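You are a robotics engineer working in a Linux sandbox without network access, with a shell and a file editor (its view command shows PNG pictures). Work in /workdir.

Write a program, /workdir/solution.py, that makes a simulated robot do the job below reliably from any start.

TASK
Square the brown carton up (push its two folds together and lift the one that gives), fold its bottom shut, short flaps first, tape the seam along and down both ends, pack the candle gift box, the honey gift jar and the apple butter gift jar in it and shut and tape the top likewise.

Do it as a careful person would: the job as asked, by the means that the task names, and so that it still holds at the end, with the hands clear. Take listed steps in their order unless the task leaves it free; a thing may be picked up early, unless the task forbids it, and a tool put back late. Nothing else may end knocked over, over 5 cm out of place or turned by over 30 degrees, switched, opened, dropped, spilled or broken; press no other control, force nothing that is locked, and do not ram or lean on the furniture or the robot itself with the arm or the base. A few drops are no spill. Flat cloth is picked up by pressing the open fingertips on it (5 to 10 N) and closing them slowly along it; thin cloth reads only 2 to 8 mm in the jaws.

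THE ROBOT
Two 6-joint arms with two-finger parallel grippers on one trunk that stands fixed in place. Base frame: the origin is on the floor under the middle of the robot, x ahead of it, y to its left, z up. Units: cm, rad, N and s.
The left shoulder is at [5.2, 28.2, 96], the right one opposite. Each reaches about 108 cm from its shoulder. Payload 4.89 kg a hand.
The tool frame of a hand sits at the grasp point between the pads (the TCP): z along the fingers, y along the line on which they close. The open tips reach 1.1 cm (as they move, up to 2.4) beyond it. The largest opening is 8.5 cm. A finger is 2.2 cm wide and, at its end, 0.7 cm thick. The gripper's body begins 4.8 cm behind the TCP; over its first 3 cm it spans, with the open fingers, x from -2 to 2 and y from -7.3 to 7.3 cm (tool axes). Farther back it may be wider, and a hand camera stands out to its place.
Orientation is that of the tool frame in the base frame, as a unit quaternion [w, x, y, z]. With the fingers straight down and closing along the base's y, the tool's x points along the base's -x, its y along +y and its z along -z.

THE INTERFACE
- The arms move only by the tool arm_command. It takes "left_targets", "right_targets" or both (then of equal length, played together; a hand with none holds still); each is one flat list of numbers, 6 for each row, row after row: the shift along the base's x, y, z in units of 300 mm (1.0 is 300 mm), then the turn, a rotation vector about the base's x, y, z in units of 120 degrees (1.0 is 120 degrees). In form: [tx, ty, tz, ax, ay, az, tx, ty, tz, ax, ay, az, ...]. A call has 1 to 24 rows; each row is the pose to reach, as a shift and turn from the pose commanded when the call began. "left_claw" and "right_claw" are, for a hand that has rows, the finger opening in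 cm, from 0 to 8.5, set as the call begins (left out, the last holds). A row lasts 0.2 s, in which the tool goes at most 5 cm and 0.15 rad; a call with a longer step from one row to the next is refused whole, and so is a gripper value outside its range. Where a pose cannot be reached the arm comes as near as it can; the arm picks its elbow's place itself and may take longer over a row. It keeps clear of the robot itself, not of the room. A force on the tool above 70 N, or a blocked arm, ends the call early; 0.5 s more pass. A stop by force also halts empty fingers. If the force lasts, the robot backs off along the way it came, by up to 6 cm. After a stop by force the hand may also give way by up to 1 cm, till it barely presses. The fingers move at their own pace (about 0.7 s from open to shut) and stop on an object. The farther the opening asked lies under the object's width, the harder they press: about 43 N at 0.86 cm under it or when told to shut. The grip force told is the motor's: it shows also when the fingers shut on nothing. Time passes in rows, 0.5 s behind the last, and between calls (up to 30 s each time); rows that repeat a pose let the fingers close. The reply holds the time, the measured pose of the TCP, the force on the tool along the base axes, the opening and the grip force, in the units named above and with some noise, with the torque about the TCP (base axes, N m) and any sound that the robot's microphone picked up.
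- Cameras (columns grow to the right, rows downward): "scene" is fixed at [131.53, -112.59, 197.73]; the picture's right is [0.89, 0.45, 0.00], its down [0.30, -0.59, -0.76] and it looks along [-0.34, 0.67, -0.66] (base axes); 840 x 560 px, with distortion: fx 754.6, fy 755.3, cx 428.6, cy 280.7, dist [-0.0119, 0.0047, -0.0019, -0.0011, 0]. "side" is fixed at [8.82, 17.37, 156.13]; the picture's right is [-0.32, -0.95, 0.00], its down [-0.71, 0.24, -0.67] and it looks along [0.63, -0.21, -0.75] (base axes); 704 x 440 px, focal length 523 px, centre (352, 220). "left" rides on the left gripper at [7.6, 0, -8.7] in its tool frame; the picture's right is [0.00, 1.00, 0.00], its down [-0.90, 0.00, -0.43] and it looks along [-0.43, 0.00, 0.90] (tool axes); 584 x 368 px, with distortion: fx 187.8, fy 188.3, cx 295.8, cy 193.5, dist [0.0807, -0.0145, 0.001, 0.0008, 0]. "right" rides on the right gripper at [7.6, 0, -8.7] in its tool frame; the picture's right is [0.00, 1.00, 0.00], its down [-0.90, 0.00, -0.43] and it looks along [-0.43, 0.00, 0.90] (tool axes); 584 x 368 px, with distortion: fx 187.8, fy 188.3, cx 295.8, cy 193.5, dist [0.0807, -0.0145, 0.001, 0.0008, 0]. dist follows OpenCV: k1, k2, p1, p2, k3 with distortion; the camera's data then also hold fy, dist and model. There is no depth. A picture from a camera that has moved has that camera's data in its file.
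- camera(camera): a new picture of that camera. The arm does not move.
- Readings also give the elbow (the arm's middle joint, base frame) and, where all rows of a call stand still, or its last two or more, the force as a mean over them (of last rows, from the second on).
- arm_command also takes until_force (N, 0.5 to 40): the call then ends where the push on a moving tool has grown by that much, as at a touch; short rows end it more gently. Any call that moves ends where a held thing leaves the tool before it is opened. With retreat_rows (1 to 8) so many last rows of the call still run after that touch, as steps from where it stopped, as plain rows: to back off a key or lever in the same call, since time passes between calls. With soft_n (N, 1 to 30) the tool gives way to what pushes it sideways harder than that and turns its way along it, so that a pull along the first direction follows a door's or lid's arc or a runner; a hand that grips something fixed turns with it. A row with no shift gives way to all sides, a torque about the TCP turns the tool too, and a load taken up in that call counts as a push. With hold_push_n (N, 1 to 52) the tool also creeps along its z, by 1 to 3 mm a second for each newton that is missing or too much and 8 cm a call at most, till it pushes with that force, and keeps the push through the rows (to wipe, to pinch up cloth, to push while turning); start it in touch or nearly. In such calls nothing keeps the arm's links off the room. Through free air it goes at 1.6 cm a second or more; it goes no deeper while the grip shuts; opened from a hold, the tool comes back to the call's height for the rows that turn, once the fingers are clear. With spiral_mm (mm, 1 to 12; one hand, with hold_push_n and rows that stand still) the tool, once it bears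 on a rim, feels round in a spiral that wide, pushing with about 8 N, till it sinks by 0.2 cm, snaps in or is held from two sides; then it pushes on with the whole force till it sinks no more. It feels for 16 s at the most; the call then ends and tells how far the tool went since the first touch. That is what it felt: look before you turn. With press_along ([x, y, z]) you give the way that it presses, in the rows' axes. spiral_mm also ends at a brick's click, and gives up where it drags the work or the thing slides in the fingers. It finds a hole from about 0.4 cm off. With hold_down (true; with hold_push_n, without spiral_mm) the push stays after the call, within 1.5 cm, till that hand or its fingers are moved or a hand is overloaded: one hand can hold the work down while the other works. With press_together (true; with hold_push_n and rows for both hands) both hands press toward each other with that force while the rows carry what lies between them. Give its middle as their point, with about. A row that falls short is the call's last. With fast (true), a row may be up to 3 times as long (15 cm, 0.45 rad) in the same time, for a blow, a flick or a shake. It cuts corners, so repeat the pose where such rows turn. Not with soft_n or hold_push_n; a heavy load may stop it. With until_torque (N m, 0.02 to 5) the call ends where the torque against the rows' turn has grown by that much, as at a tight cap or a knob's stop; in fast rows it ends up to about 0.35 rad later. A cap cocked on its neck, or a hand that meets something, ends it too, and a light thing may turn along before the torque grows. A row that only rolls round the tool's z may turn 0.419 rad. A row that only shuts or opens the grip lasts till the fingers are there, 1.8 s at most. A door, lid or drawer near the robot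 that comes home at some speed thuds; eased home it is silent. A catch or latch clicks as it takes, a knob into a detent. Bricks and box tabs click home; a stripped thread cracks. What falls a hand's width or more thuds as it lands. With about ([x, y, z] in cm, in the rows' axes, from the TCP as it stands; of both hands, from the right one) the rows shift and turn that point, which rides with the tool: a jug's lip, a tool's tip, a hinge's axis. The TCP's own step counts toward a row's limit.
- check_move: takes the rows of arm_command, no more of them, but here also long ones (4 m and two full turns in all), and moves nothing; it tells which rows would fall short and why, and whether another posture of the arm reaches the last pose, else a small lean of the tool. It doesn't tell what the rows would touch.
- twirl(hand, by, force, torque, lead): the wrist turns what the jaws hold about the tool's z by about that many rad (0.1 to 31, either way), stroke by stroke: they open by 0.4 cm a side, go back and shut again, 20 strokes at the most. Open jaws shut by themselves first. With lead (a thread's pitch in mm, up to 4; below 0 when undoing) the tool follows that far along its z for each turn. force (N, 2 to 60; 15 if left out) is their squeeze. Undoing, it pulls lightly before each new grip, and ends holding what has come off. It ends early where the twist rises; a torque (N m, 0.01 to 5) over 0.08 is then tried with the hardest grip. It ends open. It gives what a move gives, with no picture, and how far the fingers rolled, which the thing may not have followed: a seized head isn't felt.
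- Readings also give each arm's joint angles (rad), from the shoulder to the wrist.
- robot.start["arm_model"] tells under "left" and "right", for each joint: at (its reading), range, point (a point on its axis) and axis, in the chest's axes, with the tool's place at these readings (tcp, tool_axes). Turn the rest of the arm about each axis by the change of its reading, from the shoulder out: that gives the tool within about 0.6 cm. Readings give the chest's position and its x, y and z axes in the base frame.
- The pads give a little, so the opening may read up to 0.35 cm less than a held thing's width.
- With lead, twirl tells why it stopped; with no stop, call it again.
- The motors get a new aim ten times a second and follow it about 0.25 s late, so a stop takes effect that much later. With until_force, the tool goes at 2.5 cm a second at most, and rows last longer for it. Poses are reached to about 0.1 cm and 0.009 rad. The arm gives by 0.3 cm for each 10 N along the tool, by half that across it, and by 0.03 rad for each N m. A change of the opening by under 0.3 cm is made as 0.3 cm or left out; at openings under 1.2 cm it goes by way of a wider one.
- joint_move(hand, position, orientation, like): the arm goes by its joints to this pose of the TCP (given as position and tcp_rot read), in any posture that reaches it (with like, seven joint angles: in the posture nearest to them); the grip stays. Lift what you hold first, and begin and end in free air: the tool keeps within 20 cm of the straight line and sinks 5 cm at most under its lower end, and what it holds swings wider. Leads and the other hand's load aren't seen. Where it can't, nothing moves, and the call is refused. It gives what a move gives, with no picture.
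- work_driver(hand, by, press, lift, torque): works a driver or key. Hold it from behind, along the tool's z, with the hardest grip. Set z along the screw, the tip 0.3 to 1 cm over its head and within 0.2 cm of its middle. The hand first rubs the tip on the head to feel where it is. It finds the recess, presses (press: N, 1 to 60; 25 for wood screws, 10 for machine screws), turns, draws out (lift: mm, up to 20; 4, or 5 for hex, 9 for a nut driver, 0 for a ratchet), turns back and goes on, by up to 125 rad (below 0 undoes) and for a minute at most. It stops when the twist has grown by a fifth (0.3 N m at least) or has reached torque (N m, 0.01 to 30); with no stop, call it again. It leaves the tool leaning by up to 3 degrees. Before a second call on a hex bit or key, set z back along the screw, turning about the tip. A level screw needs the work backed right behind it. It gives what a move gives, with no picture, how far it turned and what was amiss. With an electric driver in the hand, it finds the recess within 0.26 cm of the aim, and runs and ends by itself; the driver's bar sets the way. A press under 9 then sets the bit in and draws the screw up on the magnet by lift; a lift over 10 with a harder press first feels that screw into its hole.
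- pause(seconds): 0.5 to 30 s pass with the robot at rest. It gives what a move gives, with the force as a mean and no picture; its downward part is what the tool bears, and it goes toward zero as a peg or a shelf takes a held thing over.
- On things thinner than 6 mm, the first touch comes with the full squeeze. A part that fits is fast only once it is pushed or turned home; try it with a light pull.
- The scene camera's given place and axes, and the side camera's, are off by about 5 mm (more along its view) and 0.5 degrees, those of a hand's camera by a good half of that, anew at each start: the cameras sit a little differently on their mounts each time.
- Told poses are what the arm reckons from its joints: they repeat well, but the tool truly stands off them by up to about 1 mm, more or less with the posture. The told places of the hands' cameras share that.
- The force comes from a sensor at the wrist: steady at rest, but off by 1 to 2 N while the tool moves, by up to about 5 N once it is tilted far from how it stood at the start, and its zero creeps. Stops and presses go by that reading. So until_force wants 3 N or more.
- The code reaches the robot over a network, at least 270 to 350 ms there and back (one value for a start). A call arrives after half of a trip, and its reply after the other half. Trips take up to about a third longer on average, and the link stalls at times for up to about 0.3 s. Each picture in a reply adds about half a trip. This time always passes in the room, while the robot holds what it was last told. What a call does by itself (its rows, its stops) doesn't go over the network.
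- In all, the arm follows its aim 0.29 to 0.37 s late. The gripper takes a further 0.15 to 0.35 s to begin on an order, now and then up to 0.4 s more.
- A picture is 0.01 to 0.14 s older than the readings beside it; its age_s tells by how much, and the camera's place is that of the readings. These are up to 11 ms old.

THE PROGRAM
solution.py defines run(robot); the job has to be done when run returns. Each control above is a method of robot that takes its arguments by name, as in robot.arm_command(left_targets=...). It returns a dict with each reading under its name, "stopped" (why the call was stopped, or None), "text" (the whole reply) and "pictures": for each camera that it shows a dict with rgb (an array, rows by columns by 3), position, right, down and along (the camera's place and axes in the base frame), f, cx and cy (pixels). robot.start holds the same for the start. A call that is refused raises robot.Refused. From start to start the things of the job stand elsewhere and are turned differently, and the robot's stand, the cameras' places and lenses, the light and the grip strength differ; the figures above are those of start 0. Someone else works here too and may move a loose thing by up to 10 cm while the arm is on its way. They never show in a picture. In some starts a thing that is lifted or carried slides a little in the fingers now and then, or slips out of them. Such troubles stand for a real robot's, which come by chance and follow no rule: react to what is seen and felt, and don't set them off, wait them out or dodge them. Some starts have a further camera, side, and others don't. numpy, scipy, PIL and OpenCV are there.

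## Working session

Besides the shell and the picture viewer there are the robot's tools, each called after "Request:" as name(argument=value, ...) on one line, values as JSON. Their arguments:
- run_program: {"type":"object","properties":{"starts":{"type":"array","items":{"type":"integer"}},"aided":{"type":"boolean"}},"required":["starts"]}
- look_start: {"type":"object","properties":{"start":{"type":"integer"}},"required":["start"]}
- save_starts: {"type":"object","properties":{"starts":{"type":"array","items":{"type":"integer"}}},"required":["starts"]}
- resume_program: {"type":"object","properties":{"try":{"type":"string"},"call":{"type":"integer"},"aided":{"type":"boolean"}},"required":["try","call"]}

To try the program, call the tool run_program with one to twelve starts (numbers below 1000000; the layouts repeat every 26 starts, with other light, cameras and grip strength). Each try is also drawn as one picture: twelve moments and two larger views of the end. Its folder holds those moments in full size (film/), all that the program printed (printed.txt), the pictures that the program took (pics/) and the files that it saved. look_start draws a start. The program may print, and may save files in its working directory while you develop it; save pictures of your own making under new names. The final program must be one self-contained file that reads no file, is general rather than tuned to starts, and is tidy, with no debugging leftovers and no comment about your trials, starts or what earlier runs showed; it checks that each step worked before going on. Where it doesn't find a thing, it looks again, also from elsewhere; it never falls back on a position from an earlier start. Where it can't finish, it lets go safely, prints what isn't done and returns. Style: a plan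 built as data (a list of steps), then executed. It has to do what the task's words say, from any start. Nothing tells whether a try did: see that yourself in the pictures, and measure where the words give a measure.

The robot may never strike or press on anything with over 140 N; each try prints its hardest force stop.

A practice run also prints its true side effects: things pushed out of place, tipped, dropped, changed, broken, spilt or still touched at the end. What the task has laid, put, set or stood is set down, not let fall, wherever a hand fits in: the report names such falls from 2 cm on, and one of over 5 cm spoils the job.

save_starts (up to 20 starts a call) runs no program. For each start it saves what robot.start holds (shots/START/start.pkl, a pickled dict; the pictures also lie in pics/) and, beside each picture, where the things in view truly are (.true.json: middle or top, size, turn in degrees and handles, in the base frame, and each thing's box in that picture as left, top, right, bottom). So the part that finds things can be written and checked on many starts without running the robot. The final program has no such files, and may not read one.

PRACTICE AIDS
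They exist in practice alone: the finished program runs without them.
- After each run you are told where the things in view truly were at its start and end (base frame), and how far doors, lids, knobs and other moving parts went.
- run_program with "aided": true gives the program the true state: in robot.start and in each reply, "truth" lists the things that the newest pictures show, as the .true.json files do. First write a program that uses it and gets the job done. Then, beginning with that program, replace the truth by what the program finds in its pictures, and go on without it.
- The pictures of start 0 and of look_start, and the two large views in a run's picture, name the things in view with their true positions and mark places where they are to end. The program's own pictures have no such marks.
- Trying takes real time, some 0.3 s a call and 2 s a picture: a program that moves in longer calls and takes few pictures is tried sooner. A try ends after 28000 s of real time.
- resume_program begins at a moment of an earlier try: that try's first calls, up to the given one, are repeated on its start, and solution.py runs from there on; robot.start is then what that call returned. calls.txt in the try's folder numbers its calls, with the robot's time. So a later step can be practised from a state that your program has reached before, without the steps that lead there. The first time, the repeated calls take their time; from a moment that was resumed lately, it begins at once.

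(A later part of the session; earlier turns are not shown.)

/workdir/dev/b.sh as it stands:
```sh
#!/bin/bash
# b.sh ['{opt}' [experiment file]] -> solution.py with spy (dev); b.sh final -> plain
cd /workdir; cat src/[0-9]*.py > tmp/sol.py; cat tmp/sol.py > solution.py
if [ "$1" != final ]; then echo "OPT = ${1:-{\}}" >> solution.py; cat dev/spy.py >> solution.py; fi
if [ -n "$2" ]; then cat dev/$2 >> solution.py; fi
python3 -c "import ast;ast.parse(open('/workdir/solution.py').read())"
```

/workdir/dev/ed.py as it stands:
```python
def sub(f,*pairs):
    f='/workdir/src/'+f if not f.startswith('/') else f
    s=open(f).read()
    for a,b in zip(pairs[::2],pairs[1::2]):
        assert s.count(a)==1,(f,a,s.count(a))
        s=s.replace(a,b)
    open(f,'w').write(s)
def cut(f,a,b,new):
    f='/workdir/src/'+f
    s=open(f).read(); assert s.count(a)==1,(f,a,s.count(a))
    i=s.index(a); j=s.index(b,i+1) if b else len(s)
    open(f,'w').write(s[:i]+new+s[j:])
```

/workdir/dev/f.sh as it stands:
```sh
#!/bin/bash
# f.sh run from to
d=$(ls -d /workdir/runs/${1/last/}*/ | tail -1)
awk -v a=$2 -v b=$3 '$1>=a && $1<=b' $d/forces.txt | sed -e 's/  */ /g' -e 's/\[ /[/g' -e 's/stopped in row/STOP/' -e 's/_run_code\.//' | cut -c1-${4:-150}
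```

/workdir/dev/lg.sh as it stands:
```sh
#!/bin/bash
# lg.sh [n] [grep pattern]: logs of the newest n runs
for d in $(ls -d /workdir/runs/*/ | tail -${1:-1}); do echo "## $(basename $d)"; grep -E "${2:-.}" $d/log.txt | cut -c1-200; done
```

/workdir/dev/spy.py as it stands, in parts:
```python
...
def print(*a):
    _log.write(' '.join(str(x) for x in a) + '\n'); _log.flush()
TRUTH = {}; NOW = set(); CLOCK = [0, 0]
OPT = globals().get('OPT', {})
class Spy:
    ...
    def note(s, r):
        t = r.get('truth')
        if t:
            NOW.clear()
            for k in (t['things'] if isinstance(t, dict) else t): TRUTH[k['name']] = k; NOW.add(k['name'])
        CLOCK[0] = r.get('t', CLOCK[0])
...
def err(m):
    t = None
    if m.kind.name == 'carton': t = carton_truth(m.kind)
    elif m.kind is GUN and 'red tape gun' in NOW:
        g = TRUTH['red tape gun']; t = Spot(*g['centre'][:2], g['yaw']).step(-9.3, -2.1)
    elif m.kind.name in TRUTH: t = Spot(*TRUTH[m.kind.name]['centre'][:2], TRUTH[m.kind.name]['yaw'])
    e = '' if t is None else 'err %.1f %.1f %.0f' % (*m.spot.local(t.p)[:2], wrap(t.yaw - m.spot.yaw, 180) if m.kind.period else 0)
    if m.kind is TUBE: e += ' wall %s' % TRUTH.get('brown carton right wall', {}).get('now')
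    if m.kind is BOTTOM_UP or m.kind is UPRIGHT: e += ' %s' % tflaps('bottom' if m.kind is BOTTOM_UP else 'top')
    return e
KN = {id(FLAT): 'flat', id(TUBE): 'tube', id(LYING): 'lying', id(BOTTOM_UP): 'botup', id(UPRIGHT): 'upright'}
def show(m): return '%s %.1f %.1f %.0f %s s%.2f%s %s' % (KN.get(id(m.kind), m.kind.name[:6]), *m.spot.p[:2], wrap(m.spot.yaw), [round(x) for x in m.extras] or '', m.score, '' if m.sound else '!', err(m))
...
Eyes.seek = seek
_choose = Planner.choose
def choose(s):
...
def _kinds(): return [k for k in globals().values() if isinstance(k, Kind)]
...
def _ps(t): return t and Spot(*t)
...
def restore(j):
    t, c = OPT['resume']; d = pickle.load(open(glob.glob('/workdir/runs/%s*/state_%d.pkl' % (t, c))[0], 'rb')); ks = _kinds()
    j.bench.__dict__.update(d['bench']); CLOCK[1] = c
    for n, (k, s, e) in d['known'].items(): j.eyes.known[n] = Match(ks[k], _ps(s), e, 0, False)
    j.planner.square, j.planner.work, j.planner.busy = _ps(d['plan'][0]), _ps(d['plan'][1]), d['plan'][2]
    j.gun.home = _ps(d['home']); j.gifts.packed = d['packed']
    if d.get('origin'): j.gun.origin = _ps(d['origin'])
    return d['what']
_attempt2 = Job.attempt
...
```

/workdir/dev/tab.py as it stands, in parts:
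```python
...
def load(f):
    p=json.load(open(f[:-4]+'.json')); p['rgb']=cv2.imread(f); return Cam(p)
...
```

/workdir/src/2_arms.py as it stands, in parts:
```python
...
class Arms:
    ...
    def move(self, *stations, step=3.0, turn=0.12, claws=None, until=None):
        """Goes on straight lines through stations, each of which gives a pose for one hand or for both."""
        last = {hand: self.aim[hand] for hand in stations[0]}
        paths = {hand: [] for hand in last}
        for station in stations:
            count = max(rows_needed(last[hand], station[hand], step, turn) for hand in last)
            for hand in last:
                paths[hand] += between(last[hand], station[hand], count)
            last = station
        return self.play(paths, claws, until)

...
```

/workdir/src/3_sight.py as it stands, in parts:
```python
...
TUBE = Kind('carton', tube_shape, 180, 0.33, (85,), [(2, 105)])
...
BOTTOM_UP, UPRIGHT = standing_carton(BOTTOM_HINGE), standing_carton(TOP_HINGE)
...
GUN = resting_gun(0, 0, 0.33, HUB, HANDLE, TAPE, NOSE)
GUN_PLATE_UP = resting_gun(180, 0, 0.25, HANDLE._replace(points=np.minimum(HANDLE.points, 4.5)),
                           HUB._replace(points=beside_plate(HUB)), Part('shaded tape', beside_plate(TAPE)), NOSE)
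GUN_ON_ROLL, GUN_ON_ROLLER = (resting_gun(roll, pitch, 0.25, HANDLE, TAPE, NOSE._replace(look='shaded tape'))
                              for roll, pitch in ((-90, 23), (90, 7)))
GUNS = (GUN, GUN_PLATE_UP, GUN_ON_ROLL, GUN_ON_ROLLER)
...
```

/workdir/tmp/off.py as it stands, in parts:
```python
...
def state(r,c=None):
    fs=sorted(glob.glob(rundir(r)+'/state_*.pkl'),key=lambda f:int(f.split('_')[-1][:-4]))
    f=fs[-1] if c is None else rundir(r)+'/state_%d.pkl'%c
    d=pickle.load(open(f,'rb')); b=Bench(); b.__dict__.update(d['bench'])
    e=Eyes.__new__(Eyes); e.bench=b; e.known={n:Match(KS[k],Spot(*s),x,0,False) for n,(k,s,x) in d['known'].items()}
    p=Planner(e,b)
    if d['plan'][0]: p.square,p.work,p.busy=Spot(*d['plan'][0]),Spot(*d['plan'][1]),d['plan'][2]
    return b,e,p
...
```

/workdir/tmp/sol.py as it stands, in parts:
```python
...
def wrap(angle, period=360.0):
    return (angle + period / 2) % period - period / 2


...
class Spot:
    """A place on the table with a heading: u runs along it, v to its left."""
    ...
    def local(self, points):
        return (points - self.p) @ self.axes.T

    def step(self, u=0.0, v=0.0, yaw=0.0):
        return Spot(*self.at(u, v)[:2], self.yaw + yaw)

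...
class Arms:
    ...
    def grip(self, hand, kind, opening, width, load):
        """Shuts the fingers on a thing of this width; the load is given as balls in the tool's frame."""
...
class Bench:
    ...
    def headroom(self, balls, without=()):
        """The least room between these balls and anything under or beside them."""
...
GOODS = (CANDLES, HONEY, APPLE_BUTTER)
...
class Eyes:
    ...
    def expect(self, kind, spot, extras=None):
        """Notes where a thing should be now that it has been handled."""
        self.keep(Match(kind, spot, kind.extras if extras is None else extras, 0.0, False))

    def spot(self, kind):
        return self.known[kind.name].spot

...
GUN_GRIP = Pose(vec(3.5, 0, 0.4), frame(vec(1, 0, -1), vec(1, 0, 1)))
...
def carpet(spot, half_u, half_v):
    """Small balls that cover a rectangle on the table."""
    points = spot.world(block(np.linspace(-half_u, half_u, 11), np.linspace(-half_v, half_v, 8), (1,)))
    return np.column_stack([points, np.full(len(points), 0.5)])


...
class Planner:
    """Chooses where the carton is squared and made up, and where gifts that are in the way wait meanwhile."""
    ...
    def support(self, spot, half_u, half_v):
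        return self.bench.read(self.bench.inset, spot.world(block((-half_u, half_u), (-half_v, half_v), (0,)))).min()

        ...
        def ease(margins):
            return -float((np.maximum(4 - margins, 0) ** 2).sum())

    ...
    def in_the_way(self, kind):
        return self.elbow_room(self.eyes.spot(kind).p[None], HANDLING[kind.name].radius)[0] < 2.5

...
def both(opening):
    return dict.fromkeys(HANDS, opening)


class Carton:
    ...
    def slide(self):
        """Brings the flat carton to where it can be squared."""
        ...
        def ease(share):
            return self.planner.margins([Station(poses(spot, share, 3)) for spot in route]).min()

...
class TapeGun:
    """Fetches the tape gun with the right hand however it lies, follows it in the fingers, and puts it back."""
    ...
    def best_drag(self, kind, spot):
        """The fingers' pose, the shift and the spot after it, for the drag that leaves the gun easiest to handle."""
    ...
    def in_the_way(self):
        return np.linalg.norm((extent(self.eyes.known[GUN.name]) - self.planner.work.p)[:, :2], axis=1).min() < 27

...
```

```bash
cd /workdir/dev; python3 - <<'E'
from ed import *
sub('/workdir/dev/spy.py',"""t, c = OPT['resume']; d = pickle.load(open(glob.glob('/workdir/runs/%s*/state_%d.pkl' % (t, c))[0], 'rb')); ks = _kinds()
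""","""t, c = OPT['resume']; ks = _kinds()
    c0, f = max((n, f) for f in glob.glob('/workdir/runs/%s*/state_*.pkl' % t) for n in [int(f.split('_')[-1][:-4])] if n <= OPT.get('state', c))
    d = pickle.load(open(f, 'rb'))
""","""    if d.get('origin'): j.gun.origin = _ps(d['origin'])
""","""    if OPT.get('dropped'): j.gun.home = j.gun.home or j.eyes.spot(GUN); j.bench.note(GUN.name, None)
""","""    elif m.kind is GUN and 'red tape gun' in NOW:
        g = TRUTH['red tape gun']; t = Spot(*g['centre'][:2], g['yaw']).step(-9.3, -2.1)
""","""    elif m.kind.name == GUN.name and 'red tape gun' in NOW:
        g = TRUTH['red tape gun']; t = Spot(*g['handles'][0][:2], g['yaw'])
""","""    if m.kind is TUBE: e +=""","""    if m.kind.name == GUN.name and t: e += ' tilt %s' % g.get('tilt')
    if m.kind is TUBE: e +=""","id(UPRIGHT): 'upright'}","id(UPRIGHT): 'upright', id(GUN): 'gun', id(GUN_PLATE_UP): 'gun-plate', id(GUN_ON_ROLL): 'gun-roll', id(GUN_ON_ROLLER): 'gun-roller'}",
"_choose = Planner.choose","""_follow = TapeGun.follow
def follow(s):
    ok = _follow(s)
    if s.slide.any() or not ok: print('   hold', CLOCK[1], (s.grip.p - GUN_GRIP.p).round(1), 'pitch %.1f' % (5 * s.slide[3]), ok)
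    return ok
TapeGun.follow = follow
for _n in ('drag', 'tip', 'flip'):
    def _w(name, f):
        def wrapped(s, *a):
            print('   do', CLOCK[1], name); return f(s, *a)
        setattr(TapeGun, name, wrapped)
    _w(_n, getattr(TapeGun, _n))
_choose = Planner.choose""")
E
cd /workdir; dev/b.sh; cd tmp; cat > t19.py <<'E'
from off import *
rng=np.random.default_rng(int(sys.argv[1]))
cases=[('056_start20',GUN_ON_ROLL,Spot(98.7,-48.4,95)),('056_start21',GUN_ON_ROLL,Spot(103.4,-42.9,125)),('055_start11',GUN,Spot(128.7,-29.7,142)),('055_start9',GUN_PLATE_UP,Spot(71.9,13.5,-150)),('055_start9',GUN,Spot(116.3,-42.2,68)),('056_start19',GUN,Spot(114.6,-35.5,76))]
if int(sys.argv[1]):
  cases=[]
  while len(cases)<14:
    r=rng.choice(['056_start20','056_start16','055_start13']); b,e,p=state(r); w=p.work
    s=w.step(rng.uniform(-35,55),rng.uniform(-10,15),rng.uniform(0,360)); k=GUNS[rng.integers(4)]
    e.expect(BOTTOM_UP,w,(90,90,90,90)); b.note(GUN.name,None)
    for g in GOODS:
        if p.in_the_way(g): b.note(g.name,None)
    if p.support(s.step(8),12,3)>1 and b.headroom(carpet(s.step(9),15,5),('table',))>0: cases.append((r,k,s))
N={id(k):n for k,n in zip(GUNS,('gun','plate','roll','roller'))}
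for r,k,s in cases:
    b,e,p=state(r); e.expect(BOTTOM_UP,p.work,(90,90,90,90)); G=TapeGun(None,e,p); out=[]; t=time.time()
    for g in GOODS:
        if p.in_the_way(g) or 'start9' in r: b.note(g.name,None)
    for i in range(12):
        e.expect(k,s); ease=G.ease(k,s); out.append('%s(%.0f %.0f %.0f)e%.0f'%(N[id(k)],*p.work.local(s.p)[:2],wrap(s.yaw-p.work.yaw),ease))
        if ease>1 and k is GUN: out.append('OK'); break
        if ease<=1:
            try: s=G.best_drag(k,s)[2]
            except Trouble as x: out.append(str(x)); break
        elif k is GUN_PLATE_UP: k=GUN
        else:
            side=1 if k is GUN_ON_ROLL else -1; s=s.step(0,-side*5,-23 if side>0 else 7); k=GUN
    print(r[-2:],' '.join(out),'%.0fs'%(time.time()-t))
E
python3 t19.py 0; python3 t19.py 1
```

```text
20 roll(51 -4 139)e3 gun(54 -0 116)e-3 gun(49 2 90)e5 OK 1s
21 roll(52 0 170)e3 gun(52 5 147)e-15 gun(45 1 98)e7 OK 1s
11 gun(59 27 -176)e-46 gun(46 11 175)e-24 gun(32 7 123)e5 OK 1s
t9 plate(-10 18 -108)e-18 plate(6 20 -160)e-18 plate(9 19 165)e-6 plate(1 20 158)e-1 plate(-2 21 156)e-1 plate(-6 23 154)e-2 plate(-6 20 163)e-1 plate(-14 23 163)e-1 plate(-14 20 169)e0 plate(-24 11 100)e3 gun(-24 11 100)e-2 gun(-29 21 64)e4 OK 8s
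t9 gun(60 6 110)e-14 gun(48 -3 54)e5 OK 0s
19 gun(54 14 121)e-13 gun(43 4 61)e5 OK 0s
16 roll(35 5 -30)e4 gun(32 1 -53)e1 gun(38 -0 -9)e2 OK 1s
16 roll(42 5 94)e1 roll(32 4 45)e5 gun(35 0 22)e2 OK 0s
20 gun(39 7 -77)e-12 gun(38 3 -39)e3 OK 1s
20 roller(43 12 170)e3 gun(42 7 177)e-15 gun(34 1 132)e8 OK 1s
16 plate(-34 6 -101)e-5 plate(-29 3 -136)e4 gun(-29 3 -136)e4 OK 1s
16 roll(48 11 -41)e-1 roll(35 1 18)e4 gun(37 -4 -5)e0 gun(36 -6 10)e4 OK 1s
20 roll(41 8 131)e3 gun(44 11 108)e-1 gun(38 2 73)e10 OK 1s
20 roller(35 10 -87)e6 gun(40 10 -80)e-16 gun(40 4 -18)e4 OK 1s
13 plate(41 -7 -96)e-9 plate(29 -13 -93)e4 gun(29 -13 -93)e9 OK 1s
16 plate(53 6 -110)e-31 plate(46 -3 -17)e2 gun(46 -3 -17)e6 OK 1s
16 gun(-8 15 94)e-14 gun(-26 21 48)e4 OK 0s
20 roller(31 5 104)e0 roller(25 3 72)e4 gun(21 5 79)e0 gun(24 1 92)e4 OK 1s
16 roll(35 3 -140)e3 gun(31 7 -163)e-13 gun(38 -6 136)e8 OK 0s
16 gun(51 -6 -176)e-16 gun(41 -7 125)e9 OK 1s
```

```bash
cd /workdir; dev/b.sh "{'resume':('056_start20',157),'dropped':1,'until':'lay the carton on its side'}"; sed -n '156,159p' runs/056_start20/calls.txt | cut -c1-120
```

```text
156 413.3 s arm_command
157 416.9 s arm_command
158 422.8 s arm_command
159 424.6 s arm_command
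```

Request:
resume_program(try="056_start20", call=157, aided=true)

```text
start 20: the program ran to its end; ended at 697 s after 118 calls; force stops 0; side effects: none; picture: runs/057_start20/film.png
truly, at the start (base frame, cm): brown carton middle [76.7, -18.7, 74.2], turned -45.0 degrees; candle gift box middle [64.8, 11.7, 75.6], turned 151.0 degrees; brown carton inside top [73.2, -22.2, 81.8], turned -45.0 degrees; honey gift jar middle [75.9, 4.7, 77.0], turned 125.0 degrees; apple butter gift jar middle [63.5, -0.8, 77.0], turned 89.0 degrees; brown carton left bottom flap middle [67.9, -22.6, 74.8], turned to 0.0 degrees (shut 90.0, open 0.0); brown carton front bottom flap middle [70.1, -25.4, 74.2], turned to 0.0 degrees (shut 90.0, open 0.0); brown carton back bottom flap middle [80.7, -36.0, 75.1], turned to 0.0 degrees (shut 90.0, open 0.0); brown carton left wall middle [74.2, -16.3, 74.8], turned to 2.0 degrees (shut 90.0, open 0.0); brown carton right bottom flap middle [83.4, -38.2, 74.4], turned to -0.0 degrees (shut 90.0, open 0.0); brown carton back wall middle [87.3, -29.3, 75.1], turned to 178.0 degrees (shut 90.0, open 0.0); brown carton right wall middle [89.8, -31.8, 74.4], turned to 2.0 degrees (shut 90.0, open 0.0); brown carton left top flap middle [80.6, -9.9, 74.8], turned to 0.0 degrees (shut 90.0, open 0.0); brown carton front top flap middle [83.4, -12.1, 74.2], turned to 0.0 degrees (shut 90.0, open 0.0); brown carton back top flap middle [94.0, -22.7, 75.1], turned to 0.0 degrees (shut 90.0, open 0.0)
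truly, at the end (base frame, cm): brown carton middle [59.0, -16.2, 87.1], turned -44.0 degrees; candle gift box middle [63.8, 24.0, 75.6], turned 180.0 degrees; brown carton inside top [64.3, -10.7, 92.1], turned -44.0 degrees; honey gift jar middle [80.2, 14.0, 77.0], turned -174.0 degrees; apple butter gift jar middle [47.9, 22.0, 77.0], turned 108.0 degrees; brown carton right bottom flap middle [69.7, -15.8, 92.3], turned to 90.0 degrees (shut 90.0, open 0.0); brown carton left bottom flap middle [59.0, -5.7, 92.2], turned to 92.3 degrees (shut 90.0, open 0.0); brown carton right wall middle [72.5, -18.4, 87.1], turned to 89.4 degrees (shut 90.0, open 0.0); brown carton left wall middle [56.2, -3.0, 87.1], turned to 89.4 degrees (shut 90.0, open 0.0); brown carton back bottom flap middle [67.1, -8.0, 92.7], turned to 90.3 degrees (shut 90.0, open 0.0); brown carton front bottom flap middle [61.6, -13.5, 92.7], turned to 90.3 degrees (shut 90.0, open 0.0); brown carton back wall middle [69.7, -5.2, 87.1], turned to 90.6 degrees (shut 90.0, open 0.0); brown carton right top flap middle [72.4, -18.4, 78.2], turned to -0.0 degrees (shut 90.0, open 0.0); brown carton left top flap middle [56.3, -3.0, 78.2], turned to 0.4 degrees (shut 90.0, open 0.0); brown carton back top flap middle [69.6, -5.3, 77.8], turned to 1.6 degrees (shut 90.0, open 0.0); brown carton front top flap middle [59.0, -16.2, 77.8], turned to 0.3 degrees (shut 90.0, open 0.0)
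truly, parts that move: brown carton left bottom flap turns from 90 (shut) to 0 (open) degrees: 0 at the start, 0 to 152.1 on the way, 92.3 at the end; brown carton front bottom flap turns from 90 (shut) to 0 (open) degrees: 0 at the start, 0 to 90.3 on the way, 90.3 at the end; brown carton back bottom flap turns from 90 (shut) to 0 (open) degrees: 0 at the start, 0 to 90.3 on the way, 90.3 at the end; brown carton left wall turns from 90 (shut) to 0 (open) degrees: 2 at the start, 2 to 133.1 on the way, 89.4 at the end; brown carton right bottom flap turns from 90 (shut) to 0 (open) degrees: -0 at the start, -0.1 to 146.7 on the way, 90 at the end; brown carton back wall turns from 90 (shut) to 0 (open) degrees: 178 at the start, 46.9 to 178 on the way, 90.6 at the end; brown carton right wall turns from 90 (shut) to 0 (open) degrees: 2 at the start, 2 to 133.1 on the way, 89.4 at the end; brown carton left top flap turns from 90 (shut) to 0 (open) degrees: 0 at the start, 0 to 0.4 on the way, 0.4 at the end
```

```bash
cd /workdir; dev/lg.sh 1 | grep -v '^=='
```

```text
## 057_start20
   see 161 botup 64.3 -11.0 -44 [90, 90, 55, 56] s961.29 err -0.0 0.2 -1 [92, 89, 53, 53]
   see 167 gun-roll 98.9 -48.3 96  s169.48 err -0.0 0.2 -1 tilt 90
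   seek 167 tape gun True
   see 170 botup 64.3 -11.0 -44 [90, 90, 55, 56] s965.42 err -0.0 0.2 -1 [92, 89, 53, 53]
   tape 0.28 [0.02 0.01]
   see 172 gun-roll 98.9 -49.0 94  s136.88 err 0.7 0.1 0 tilt 90
   do 173 tip
   see 179 gun 109.3 -48.1 76  s112.02 err -0.3 0.1 1 tilt 0
   see 181 gun 109.6 -48.0 76  s114.44 err -0.5 0.4 0 tilt 0
   do 182 drag
   see 192 gun 102.8 -44.1 16  s167.45 err -0.7 0.0 1 tilt 0
   see 194 gun 102.4 -44.3 16  s120.78 err -0.3 0.0 1 tilt 0
   see 201 botup 64.7 -11.3 -44 [90, 90, 56, 56] s517.12 err -0.6 0.2 -0 [92, 89, 53, 53]
   !! 260 put_back.travel ['SLIP z 30 19']
tape the bottom: the tape gun has slipped from the right hand
   see 266 botup 64.3 -10.8 -44 [31, 71, 90, 90] s983.06 err 0.0 0.1 0 [92, 90, 90, 90]
   see 272 gun-roll 115.7 -24.0 164  s271.27 err -0.2 0.0 -1 tilt 90
   seek 272 tape gun True
   see 275 botup 64.2 -10.8 -42 [41, 87, 90, 90] s1000.08 err 0.0 0.2 -1 [92, 90, 90, 90]
   tape 0.47 [0.46 0.7 ]
Not done: lay the carton on its side; stand it on its bottom; spread the long top flaps; pack the candle gift box; pack the honey gift jar; pack the apple butter gift jar; fold the short top flaps; fo
```

```bash
cd /workdir; dev/f.sh 057 173 178 120; dev/f.sh 057 196 260 120 | cut -d' ' -f1-3,12-; tail -2 runs/057*/calls.txt
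```

```text
173 457 make_ready.travel l [-43.2 30.6 34. ] F[0 0 0] w8.5 g0 r [44.7 1.1 19.8] F[-1 0 0] w8.5 g0 
174 460 tip.travel l [-43.2 30.7 34. ] F[0 0 0] w8.5 g0 r [36.2 -2.3 21.4] F[-1 0 0] w0.0 g30 
175 465 tip.approach l [-43.2 30.7 34. ] F[0 0 0] w8.5 g0 r [36.3 -2.3 11.3] F[-1 0 0] w0.0 g30 
176 470 make_ready.tip l [-43.2 30.7 34. ] F[0 0 0] w8.5 g0 r [43.8 6.3 11.2] F[-1 0 0] w0.0 g31 
177 472 make_ready.tip l [-43.2 30.7 34. ] F[0 0 0] w8.5 g0 r [43.9 6.3 19.3] F[-1 0 0] w0.0 g31 
178 474 inspect.travel l [-43.2 30.7 34. ] F[0 0 0] w8.5 g0 r [46.5 2.6 19.8] F[-1 0 0] w8.5 g0 
196 521 close_on.approach w8.5 g0 r [52.5 4.6 3.3] F[-1 0 0] w6.0 g0 
197 524 close_on.grip w8.5 g0 r [52.5 4.6 3.3] F[-2 -2 1] w2.2 g38 
199 526 tape.take w8.5 g0 r [52.5 4.6 7.2] F[-1 0 -5] w2.2 g38 
200 532 inspect.travel g0 r [52.5 4.6 7.2] F[-1 0 -4] w2.2 g38 
202 538 gauge.travel g0 r [33.1 0.6 23.6] F[-1 0 -6] w2.2 g38 
203 541 gauge.travel g0 r [28. -1.1 26.1] F[-1 0 -5] w2.2 g38 
205 543 lay_strip.gauge g0 r [28. -1.1 23.1] F[-1 0 -5] w2.2 g38 
206 546 gauge.feel g0 r [28. -1.2 20.8] F[-1 0 -4] w2.2 g38 STOP 10 (right hand): the 
207 547 lay_strip.gauge g0 r [28. -1.1 23.8] F[-1 0 -5] w2.2 g38 
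208 550 shut_flaps.travel g0 r [28. -1.2 23.8] F[-1 0 -5] w2.2 g38 
209 554 lay_strip.shut_flaps w8.5 g0 r [28. -1.2 23.8] F[-1 0 -5] w2.2 g38 
210 555 lay_strip.shut_flaps g0 r [28. -1.2 23.8] F[-1 0 -5] w2.2 g38 
211 557 lay_strip.shut_flaps g0 r [28. -1.2 23.8] F[-1 0 -5] w2.2 g38 
212 559 lay_strip.shut_flaps g1 r [28. -1.2 23.8] F[-1 0 -5] w2.2 g38 
213 560 lay_strip.shut_flaps g0 r [28. -1.2 23.8] F[-1 0 -5] w2.2 g38 
214 562 lay_strip.shut_flaps g0 r [28. -1.2 23.8] F[-1 0 -5] w2.2 g38 
215 564 lay_strip.shut_flaps g0 r [28. -1.2 23.8] F[-1 0 -5] w2.2 g38 
216 567 lay_strip.up_far_end g0 r [18.7 -1.2 33.1] F[-1 0 -5] w2.2 g38 
218 570 lay_strip.up_far_end g0 r [18.7 -1.3 33. ] F[-1 0 -5] w2.2 g38 
219 573 up_far_end.feel g0 r [15.7 -1.2 33. ] F[0 0 -5] w2.2 g38 STOP 13 (right hand): t
221 575 lay_strip.up_far_end g0 r [15.7 -1.2 33. ] F[1 0 -5] w2.2 g38 
222 577 up_far_end.roll g0 r [15.1 -1.3 33.1] F[6 0 -4] w2.2 g37 
223 578 up_far_end.roll g1 r [15.1 -1.3 33.1] F[6 0 -5] w2.2 g38 
224 579 up_far_end.roll g0 r [15.1 -1.3 34.2] F[5 0 -6] w2.2 g38 
225 581 up_far_end.roll g0 r [15.1 -1.3 35.9] F[6 0 -6] w2.2 g38 heard: rip
226 583 up_far_end.roll g0 r [15.2 -1.3 37.4] F[5 0 -6] w2.2 g38 heard: rip
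227 586 lay_strip.up_far_end g0 r [13.9 -1.3 39.7] F[0 0 1] w2.2 g38 heard: rip
228 588 along_seam.roll g0 r [13.6 -1.3 39.6] F[0 0 3] w2.2 g38 
229 589 along_seam.roll g0 r [12.1 -1.4 39.6] F[0 -1 3] w2.2 g38 heard: rip
230 591 along_seam.roll g0 r [9.6 -1.4 39.6] F[0 0 3] w2.2 g38 heard: rip
231 594 along_seam.roll g0 r [6.6 -1.4 39.6] F[0 0 2] w2.2 g38 heard: rip
232 596 lay_strip.along_seam g0 r [6.6 -1.4 39.6] F[0 0 2] w2.2 g38 
233 598 lay_strip.along_seam g0 r [6.6 -1.4 39.6] F[0 -1 2] w2.2 g37 
234 603 along_seam.swing g31 r [6.6 -1.4 39.6] F[-1 -1 3] w2.2 g38 
235 605 lay_strip.along_seam g31 r [6.6 -1.4 39.6] F[-1 0 2] w2.2 g37 
236 607 lay_strip.along_seam g30 r [6.6 -1.4 39.6] F[0 0 1] w2.2 g38 
237 610 along_seam.roll g31 r [0.8 -1.5 39.9] F[0 0 2] w2.2 g38 heard: rip
238 614 along_seam.roll g31 r [-5.4 -1.6 39.8] F[0 -1 2] w2.2 g38 heard: rip, rip
239 616 along_seam.roll g31 r [-11.1 -1.6 39.2] F[0 0 3] w2.2 g38 heard: rip, rip
240 619 along_seam.roll g30 r [-15.7 -1.6 38.5] F[0 0 0] w2.2 g38 heard: rip
241 621 along_seam.roll g31 r [-19.1 -1.6 38. ] F[0 0 1] w2.2 g38 heard: rip
242 627 lay_strip.down_near_end g31 r [-26.2 -1.7 33.5] F[-1 -1 -4] w2.2 g37 
243 629 lay_strip.down_near_end g30 r [-27. -1.7 32.6] F[-1 0 -4] w2.2 g38 
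244 630 lay_strip.down_near_end g30 r [-27. -1.7 31.6] F[-1 0 -4] w2.2 g38 
245 632 down_near_end.roll g30 r [-26.4 -1.7 31.5] F[-6 0 -4] w2.2 g38 heard: rip
246 633 down_near_end.roll g30 r [-26.3 -1.7 31.5] F[-7 0 -4] w2.2 g38 
247 634 down_near_end.roll g30 r [-26.3 -1.7 30.6] F[-6 0 -4] w2.2 g38 heard: rip
248 636 down_near_end.roll g30 r [-26.2 -1.7 29.5] F[-8 0 -3] w2.2 g38 
249 637 down_near_end.roll g31 r [-26.2 -1.7 28.4] F[-7 0 -3] w2.2 g38 heard: rip
250 638 down_near_end.roll g31 r [-26.3 -1.7 27.5] F[-7 0 -4] w2.2 g38 
251 640 lay_strip.down_near_end g31 r [-25.3 -1.6 28.4] F[-6 0 -4] w2.2 g38 
252 642 lay_strip.down_near_end g30 r [-24.3 -1.7 29.3] F[-6 0 -5] w2.2 g38 
253 643 lay_strip.down_near_end g30 r [-23.7 -1.7 29.7] F[-5 -1 -4] w2.2 g38 
254 645 lay_strip.down_near_end g31 r [-23.1 -1.6 30.1] F[-5 0 -4] w2.2 g38 heard: snap
255 646 lay_strip.down_near_end g31 r [-26.9 -1.6 30.2] F[0 0 -4] w2.2 g37 
256 648 tape.lay_strip g30 r [-26.9 -1.6 30.2] F[0 0 -4] w2.2 g38 
257 650 tape.lay_strip g31 r [-26.9 -1.6 30.2] F[0 0 -4] w2.2 g38 
258 656 tape.lay_strip g31 r [7.4 -1.3 43.7] F[-2 0 -5] w2.2 g38 
259 661 tape.lay_strip g31 r [28. -1.2 25.8] F[-1 0 -5] w2.2 g38 
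260 664 put_back.travel g30 r [40.7 2.7 19.1] F[-1 0 -1] w0.0 g31 STOP 14 (right hand):
274 696.5 s camera
275 697.1 s camera
```

```bash
cd /workdir; dev/f.sh 055_start11 174 176 150 | cut -d' ' -f1-3,12-; grep -l "held thing" runs/0[3-5]*/forces.txt; dev/f.sh 055_start12 260 262 170; dev/f.sh 056_start21 45 47 170;  dev/f.sh 052_start9 197 200 170
```

```text
174 457 tape.lay_strip g28 r [-26.8 -1.8 30.2] F[1 0 -7] w2.2 g36 
175 462 tape.lay_strip g28 r [20. -0.8 44.8] F[2 1 -6] w2.2 g35 
176 466 put_back.travel g28 r [38.4 4.3 21.4] F[1 1 -1] w0.0 g28 STOP 19 (right hand): the held thing left the tool
runs/050_start0/forces.txt
runs/052_start9/forces.txt
runs/054_start3/forces.txt
runs/054_start4/forces.txt
runs/054_start5/forces.txt
runs/055_start11/forces.txt
runs/055_start12/forces.txt
runs/056_start18/forces.txt
runs/056_start20/forces.txt
runs/056_start21/forces.txt
runs/057_start20/forces.txt
260 640 pick.grip l [-28.6 19.5 3.2] F[0 0 1] w4.8 g17 r [12.2 -32.4 33.9] F[-1 0 0] w8.5 g0 
261 642 pack.pick l [-28.5 19.5 6.2] F[1 1 -1] w4.8 g17 r [12.2 -32.4 33.9] F[-1 0 0] w8.5 g0 
262 645 set_down.travel l [-17.9 17.4 23.9] F[0 0 0] w4.4 g0 r [12.2 -32.4 33.9] F[-1 0 0] w8.5 g0 STOP 12 (left hand): the held thing left the tool;heard: thud
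45 84 pick.grip l [-18.1 -9.2 3.2] F[-1 0 0] w4.8 g16 r [16.7 -33.1 34.1] F[0 -1 0] w8.5 g0 
46 85 set_aside.pick l [-18.1 -9.2 6.2] F[0 1 -2] w4.8 g16 r [16.7 -33.1 34. ] F[0 0 0] w8.5 g0 
47 87 set_down.travel l [-20. -4.9 14.1] F[2 0 -1] w4.4 g0 r [16.7 -33.1 34.1] F[0 0 0] w8.5 g0 STOP 7 (left hand): the held thing left the tool; 
197 498 tape.lay_strip l [-5. 7.1 23.8] F[2 0 2] w0.0 g27 r [-26.7 -0.8 29.6] F[2 -1 -4] w2.2 g36 
198 500 tape.lay_strip l [-5.1 19.1 30. ] F[2 0 2] w0.0 g27 r [-26.7 -0.8 29.7] F[2 0 -4] w2.2 g36 
199 502 tape.lay_strip l [-5.1 19.1 29.9] F[2 1 2] w0.0 g27 r [-23.2 -0.7 41.1] F[1 0 0] w0.0 g29 STOP 6 (right hand): the held thing left the tool;heard: thud
200 505 attempt2.let_go l [-5.1 19.1 39.9] F[2 1 2] w0.0 g27 r [-23.3 -0.7 51.1] F[1 0 0] w0.0 g30 
```

```bash
cd /workdir/dev; python3 - <<'E'
from ed import *
sub('2_arms.py',"""        paths = {hand: [] for hand in last}
""","""        paths = {hand: [] for hand in last}
        if any(self.held[hand] for hand in last):
            step, turn = min(step, 1.5), min(turn, 0.06)
""",'''each of which gives a pose for one hand or for both."""''','''each with a pose for one hand or both; gently with a thing in hand."""''')
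E
cd /workdir; dev/b.sh "{'resume':('057_start20',275),'dropped':1}"; ls runs/057*/state*; cp runs/056_start20/state_125.pkl runs/057_start20/state_200.pkl; grep -c . runs/057*/calls.txt
```

```text
runs/057_start20/state_157.pkl
runs/057_start20/state_275.pkl
275
```

Request:
resume_program(try="057_start20", call=275, aided=true)

```text
start 20: the program ran to its end; ended at 855 s after 72 calls; force stops 0; side effects: none; picture: runs/058_start20/film.png
truly, at the start (base frame, cm): brown carton middle [76.7, -18.7, 74.2], turned -45.0 degrees; candle gift box middle [64.8, 11.7, 75.6], turned 151.0 degrees; brown carton inside top [73.2, -22.2, 81.8], turned -45.0 degrees; honey gift jar middle [75.9, 4.7, 77.0], turned 125.0 degrees; apple butter gift jar middle [63.5, -0.8, 77.0], turned 89.0 degrees; brown carton left bottom flap middle [67.9, -22.6, 74.8], turned to 0.0 degrees (shut 90.0, open 0.0); brown carton front bottom flap middle [70.1, -25.4, 74.2], turned to 0.0 degrees (shut 90.0, open 0.0); brown carton back bottom flap middle [80.7, -36.0, 75.1], turned to 0.0 degrees (shut 90.0, open 0.0); brown carton left wall middle [74.2, -16.3, 74.8], turned to 2.0 degrees (shut 90.0, open 0.0); brown carton right bottom flap middle [83.4, -38.2, 74.4], turned to -0.0 degrees (shut 90.0, open 0.0); brown carton back wall middle [87.3, -29.3, 75.1], turned to 178.0 degrees (shut 90.0, open 0.0); brown carton right wall middle [89.8, -31.8, 74.4], turned to 2.0 degrees (shut 90.0, open 0.0); brown carton left top flap middle [80.6, -9.9, 74.8], turned to 0.0 degrees (shut 90.0, open 0.0); brown carton front top flap middle [83.4, -12.1, 74.2], turned to 0.0 degrees (shut 90.0, open 0.0); brown carton back top flap middle [94.0, -22.7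, 75.1], turned to 0.0 degrees (shut 90.0, open 0.0)
truly, at the end (base frame, cm): brown carton middle [65.3, -3.3, 87.6], turned -40.0 degrees; candle gift box middle [63.8, 24.0, 75.6], turned 180.0 degrees; honey gift jar middle [80.2, 14.0, 77.0], turned -174.0 degrees; apple butter gift jar middle [47.9, 22.0, 77.0], turned 108.0 degrees; brown carton front top flap middle [61.7, -7.5, 95.2], turned to 1.4 degrees (shut 90.0, open 0.0); brown carton left top flap middle [49.3, -4.9, 90.5], turned to 0.4 degrees (shut 90.0, open 0.0); brown carton back top flap middle [53.8, -17.0, 86.4], turned to 0.6 degrees (shut 90.0, open 0.0); brown carton right top flap middle [66.6, -19.3, 90.5], turned to -1.1 degrees (shut 90.0, open 0.0); brown carton left wall middle [52.7, -0.9, 83.2], turned to 90.0 degrees (shut 90.0, open 0.0); brown carton back wall middle [57.2, -12.9, 78.7], turned to 90.0 degrees (shut 90.0, open 0.0); brown carton left bottom flap middle [57.5, -1.0, 78.9], turned to 89.7 degrees (shut 90.0, open 0.0); brown carton right wall middle [69.8, -15.2, 83.2], turned to 90.0 degrees (shut 90.0, open 0.0); brown carton front bottom flap middle [66.6, -1.6, 79.4], turned to 52.2 degrees (shut 90.0, open 0.0); brown carton right bottom flap middle [68.9, -10.4, 78.8], turned to 87.3 degrees (shut 90.0, open 0.0); brown carton back bottom flap middle [61.8, -7.5, 74.2], turned to 54.6 degrees (shut 90.0, open 0.0)
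truly, parts that move: brown carton left bottom flap turns from 90 (shut) to 0 (open) degrees: 0 at the start, 0 to 92.3 on the way, 89.7 at the end; brown carton front bottom flap turns from 90 (shut) to 0 (open) degrees: 0 at the start, 0 to 90.3 on the way, 52.2 at the end; brown carton back bottom flap turns from 90 (shut) to 0 (open) degrees: 0 at the start, 0 to 90.3 on the way, 54.6 at the end; brown carton left wall turns from 90 (shut) to 0 (open) degrees: 2 at the start, 2 to 92.4 on the way, 90 at the end; brown carton right bottom flap turns from 90 (shut) to 0 (open) degrees: -0 at the start, -0 to 90 on the way, 87.3 at the end; brown carton back wall turns from 90 (shut) to 0 (open) degrees: 178 at the start, 87.6 to 178 on the way, 90 at the end; brown carton right wall turns from 90 (shut) to 0 (open) degrees: 2 at the start, 2 to 92.4 on the way, 90 at the end; brown carton left top flap turns from 90 (shut) to 0 (open) degrees: 0 at the start, 0 to 0.4 on the way, 0.4 at the end
```

```bash
cd /workdir; dev/lg.sh 1 | grep -v 'see.*\(upright\|lying\|candle\|honey\|apple\)' | tail -42
```

```text
## 058_start20
== lay the carton on its side call 275 t 686
   see 278 botup 64.4 -9.3 -53 [85, 87, 57, 55] s952.16 err -0.2 0.2 -0 [92, 90, 53, 53]
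== stand it on its bottom call 288 t 721
== spread the long top flaps call 301 t 753
spread the long top flaps: a hand met something on its way
== pack the candle gift box call 328 t 818
   !! 334 inspect.travel ['left hand out of reach, approached as far as the arm can: row 6 (row 6: the arm would meet the other arm; shor']
pack the candle gift box: a pose was out of reach
   !! 335 let_go.back_off ['left hand out of reach, approached as far as the arm can: row 2 (row 2: the arm would meet the other arm; shor']
letting go: a pose was out of reach
   !! 337 inspect.travel ['left hand out of reach, approached as far as the arm can: row 1 (row 1: the arm would meet the other arm; shor']
pack the candle gift box: a pose was out of reach
   !! 338 let_go.back_off ['left hand out of reach, approached as far as the arm can: row 1 (row 1: the arm would meet the other arm; shor']
letting go: a pose was out of reach
   !! 340 inspect.travel ['left hand out of reach, approached as far as the arm can: row 1 (row 1: the arm would meet the other arm; shor', 'right hand out of reach, approached as far as the arm can: 
pack the candle gift box: a pose was out of reach
   !! 341 let_go.back_off ['left hand out of reach, approached as far as the arm can: row 1 (row 1: the arm would meet the other arm; shor']
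letting go: a pose was out of reach
   !! 343 inspect.travel ['left hand out of reach, approached as far as the arm can: row 1 (row 1: the arm would meet the other arm; shor', 'right hand out of reach, approached as far as the arm can: 
pack the candle gift box: a pose was out of reach
   !! 344 let_go.back_off ['left hand out of reach, approached as far as the arm can: row 1 (row 1: the arm would meet the other arm; shor']
letting go: a pose was out of reach
   !! 346 inspect.travel ['left hand out of reach, approached as far as the arm can: row 1 (row 1: the arm would meet the other arm; shor', 'right hand out of reach, approached as far as the arm can: 
pack the candle gift box: a pose was out of reach
   !! 347 let_go.back_off ['left hand out of reach, approached as far as the arm can: row 1 (row 1: the arm would meet the other arm; shor']
letting go: a pose was out of reach
Not done: pack the candle gift box; pack the honey gift jar; pack the apple butter gift jar; fold the short top flaps; fold the long top flaps; tape the top; leave the tape gun in order
```

```bash
cd /workdir; dev/lg.sh 1 | grep 'see' | tail -12; dev/f.sh 058 322 338 110
```

```text
   see 278 botup 64.4 -9.3 -53 [85, 87, 57, 55] s952.16 err -0.2 0.2 -0 [92, 90, 53, 53]
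   see 288 lying 65.2 -9.7 -43  s812.89 err -0.1 -0.7 -2
   see 291 lying 65.3 -9.4 -42  s803.77 err 0.1 -1.0 -3
   see 301 upright 63.8 -11.2 -44 [57, -36, 11, 16] s780.11 err -0.1 -0.1 -4 [0, 0, 1, 1]
   see 304 upright 63.5 -11.1 -48 [58, -20, -70, 58] s802.45 err 0.1 0.1 -0 [0, 0, 1, 1]
   see 311 upright 59.6 -9.3 -62 [90, -32, -70, 37] s650.83 err -0.4 -0.2 6 [0, -1, 1, 1]
   see 314 upright 59.5 -8.8 -59 [82, -52, -70, 61] s732.13 err 0.0 -0.4 3 [0, -1, 1, 1]
   see 323 upright 64.7 -10.1 -44 [82, -52, -70, 61] s760.78 err -0.1 -0.3 2 [0, -1, 1, 1]
   see 331 upright 59.1 -9.9 44 [0, 24, -34, -44] s592.99 err 2.5 -0.2 -84 [0, -1, 1, 1]
324 802 come_down.travel l [-4.2 4.8 26.3] F[0 1 0] w3.0 g0 r [4. -5. 26.4] F[-2 -1 0] w3.0 g0 
325 806 come_down.approach l [-4.1 4.8 19.5] F[0 1 1] w3.0 g0 r [3.9 -5. 19.4] F[-2 -1 2] w3.0 g0 
326 811 spread_flaps.bend l [-4.2 13.2 14.9] F[0 0 0] w3.0 g0 r [4. -13.2 14.8] F[-2 -1 0] w3.0 g0 
327 814 bend.wait l [-4.2 13.1 14.9] F[0 0 0] w3.0 g0 r [4. -13.2 14.8] F[-2 -1 0] w3.0 g0 
328 818 attempt2.spread_flaps l [-4.1 8.5 27.4] F[0 0 -1] w3.0 g0 r [4. -8.5 27.4] F[-2 0 0] w3.0 g0 
329 823 inspect.travel l [-19.1 -0.2 25.4] F[0 1 1] w8.5 g0 r [18.9 0.1 25.4] F[-2 -1 -1] w8.5 g0 
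332 830 inspect.travel l [-19.1 -0.2 25.5] F[0 2 1] w8.5 g0 r [5.4 4.9 24.8] F[-1 -1 0] w8.5 g0 
333 836 inspect.travel l [-13. -4.1 25.1] F[0 1 0] w8.5 g0 r [-5.2 7.3 25.4] F[-2 -1 0] w8.5 g0 
334 838 inspect.travel l [-8.5 -10.1 25. ] F[-1 1 0] w8.5 g0 r [-5.2 7.3 25.4] F[-1 -1 0] w8.5 g0 
335 840 let_go.back_off l [-8.5 -10.1 26.9] F[0 0 0] w8.5 g0 r [-5.2 7.3 25.4] F[-2 -1 0] w8.5 g0 
336 842 let_go.back_off l [-8.5 -10.1 26.8] F[0 0 0] w8.5 g0 r [-5.6 5.3 32. ] F[-2 -1 0] w8.5 g0 
337 843 inspect.travel l [-8.4 -10.3 26.9] F[-1 1 1] w8.5 g0 r [-5.6 5.6 31.2] F[-2 -2 1] w8.5 g0 
338 844 let_go.back_off l [-8.4 -10.3 27.5] F[-1 0 0] w8.5 g0 r [-5.6 5.6 31.2] F[-2 -2 1] w8.5 g0 
```

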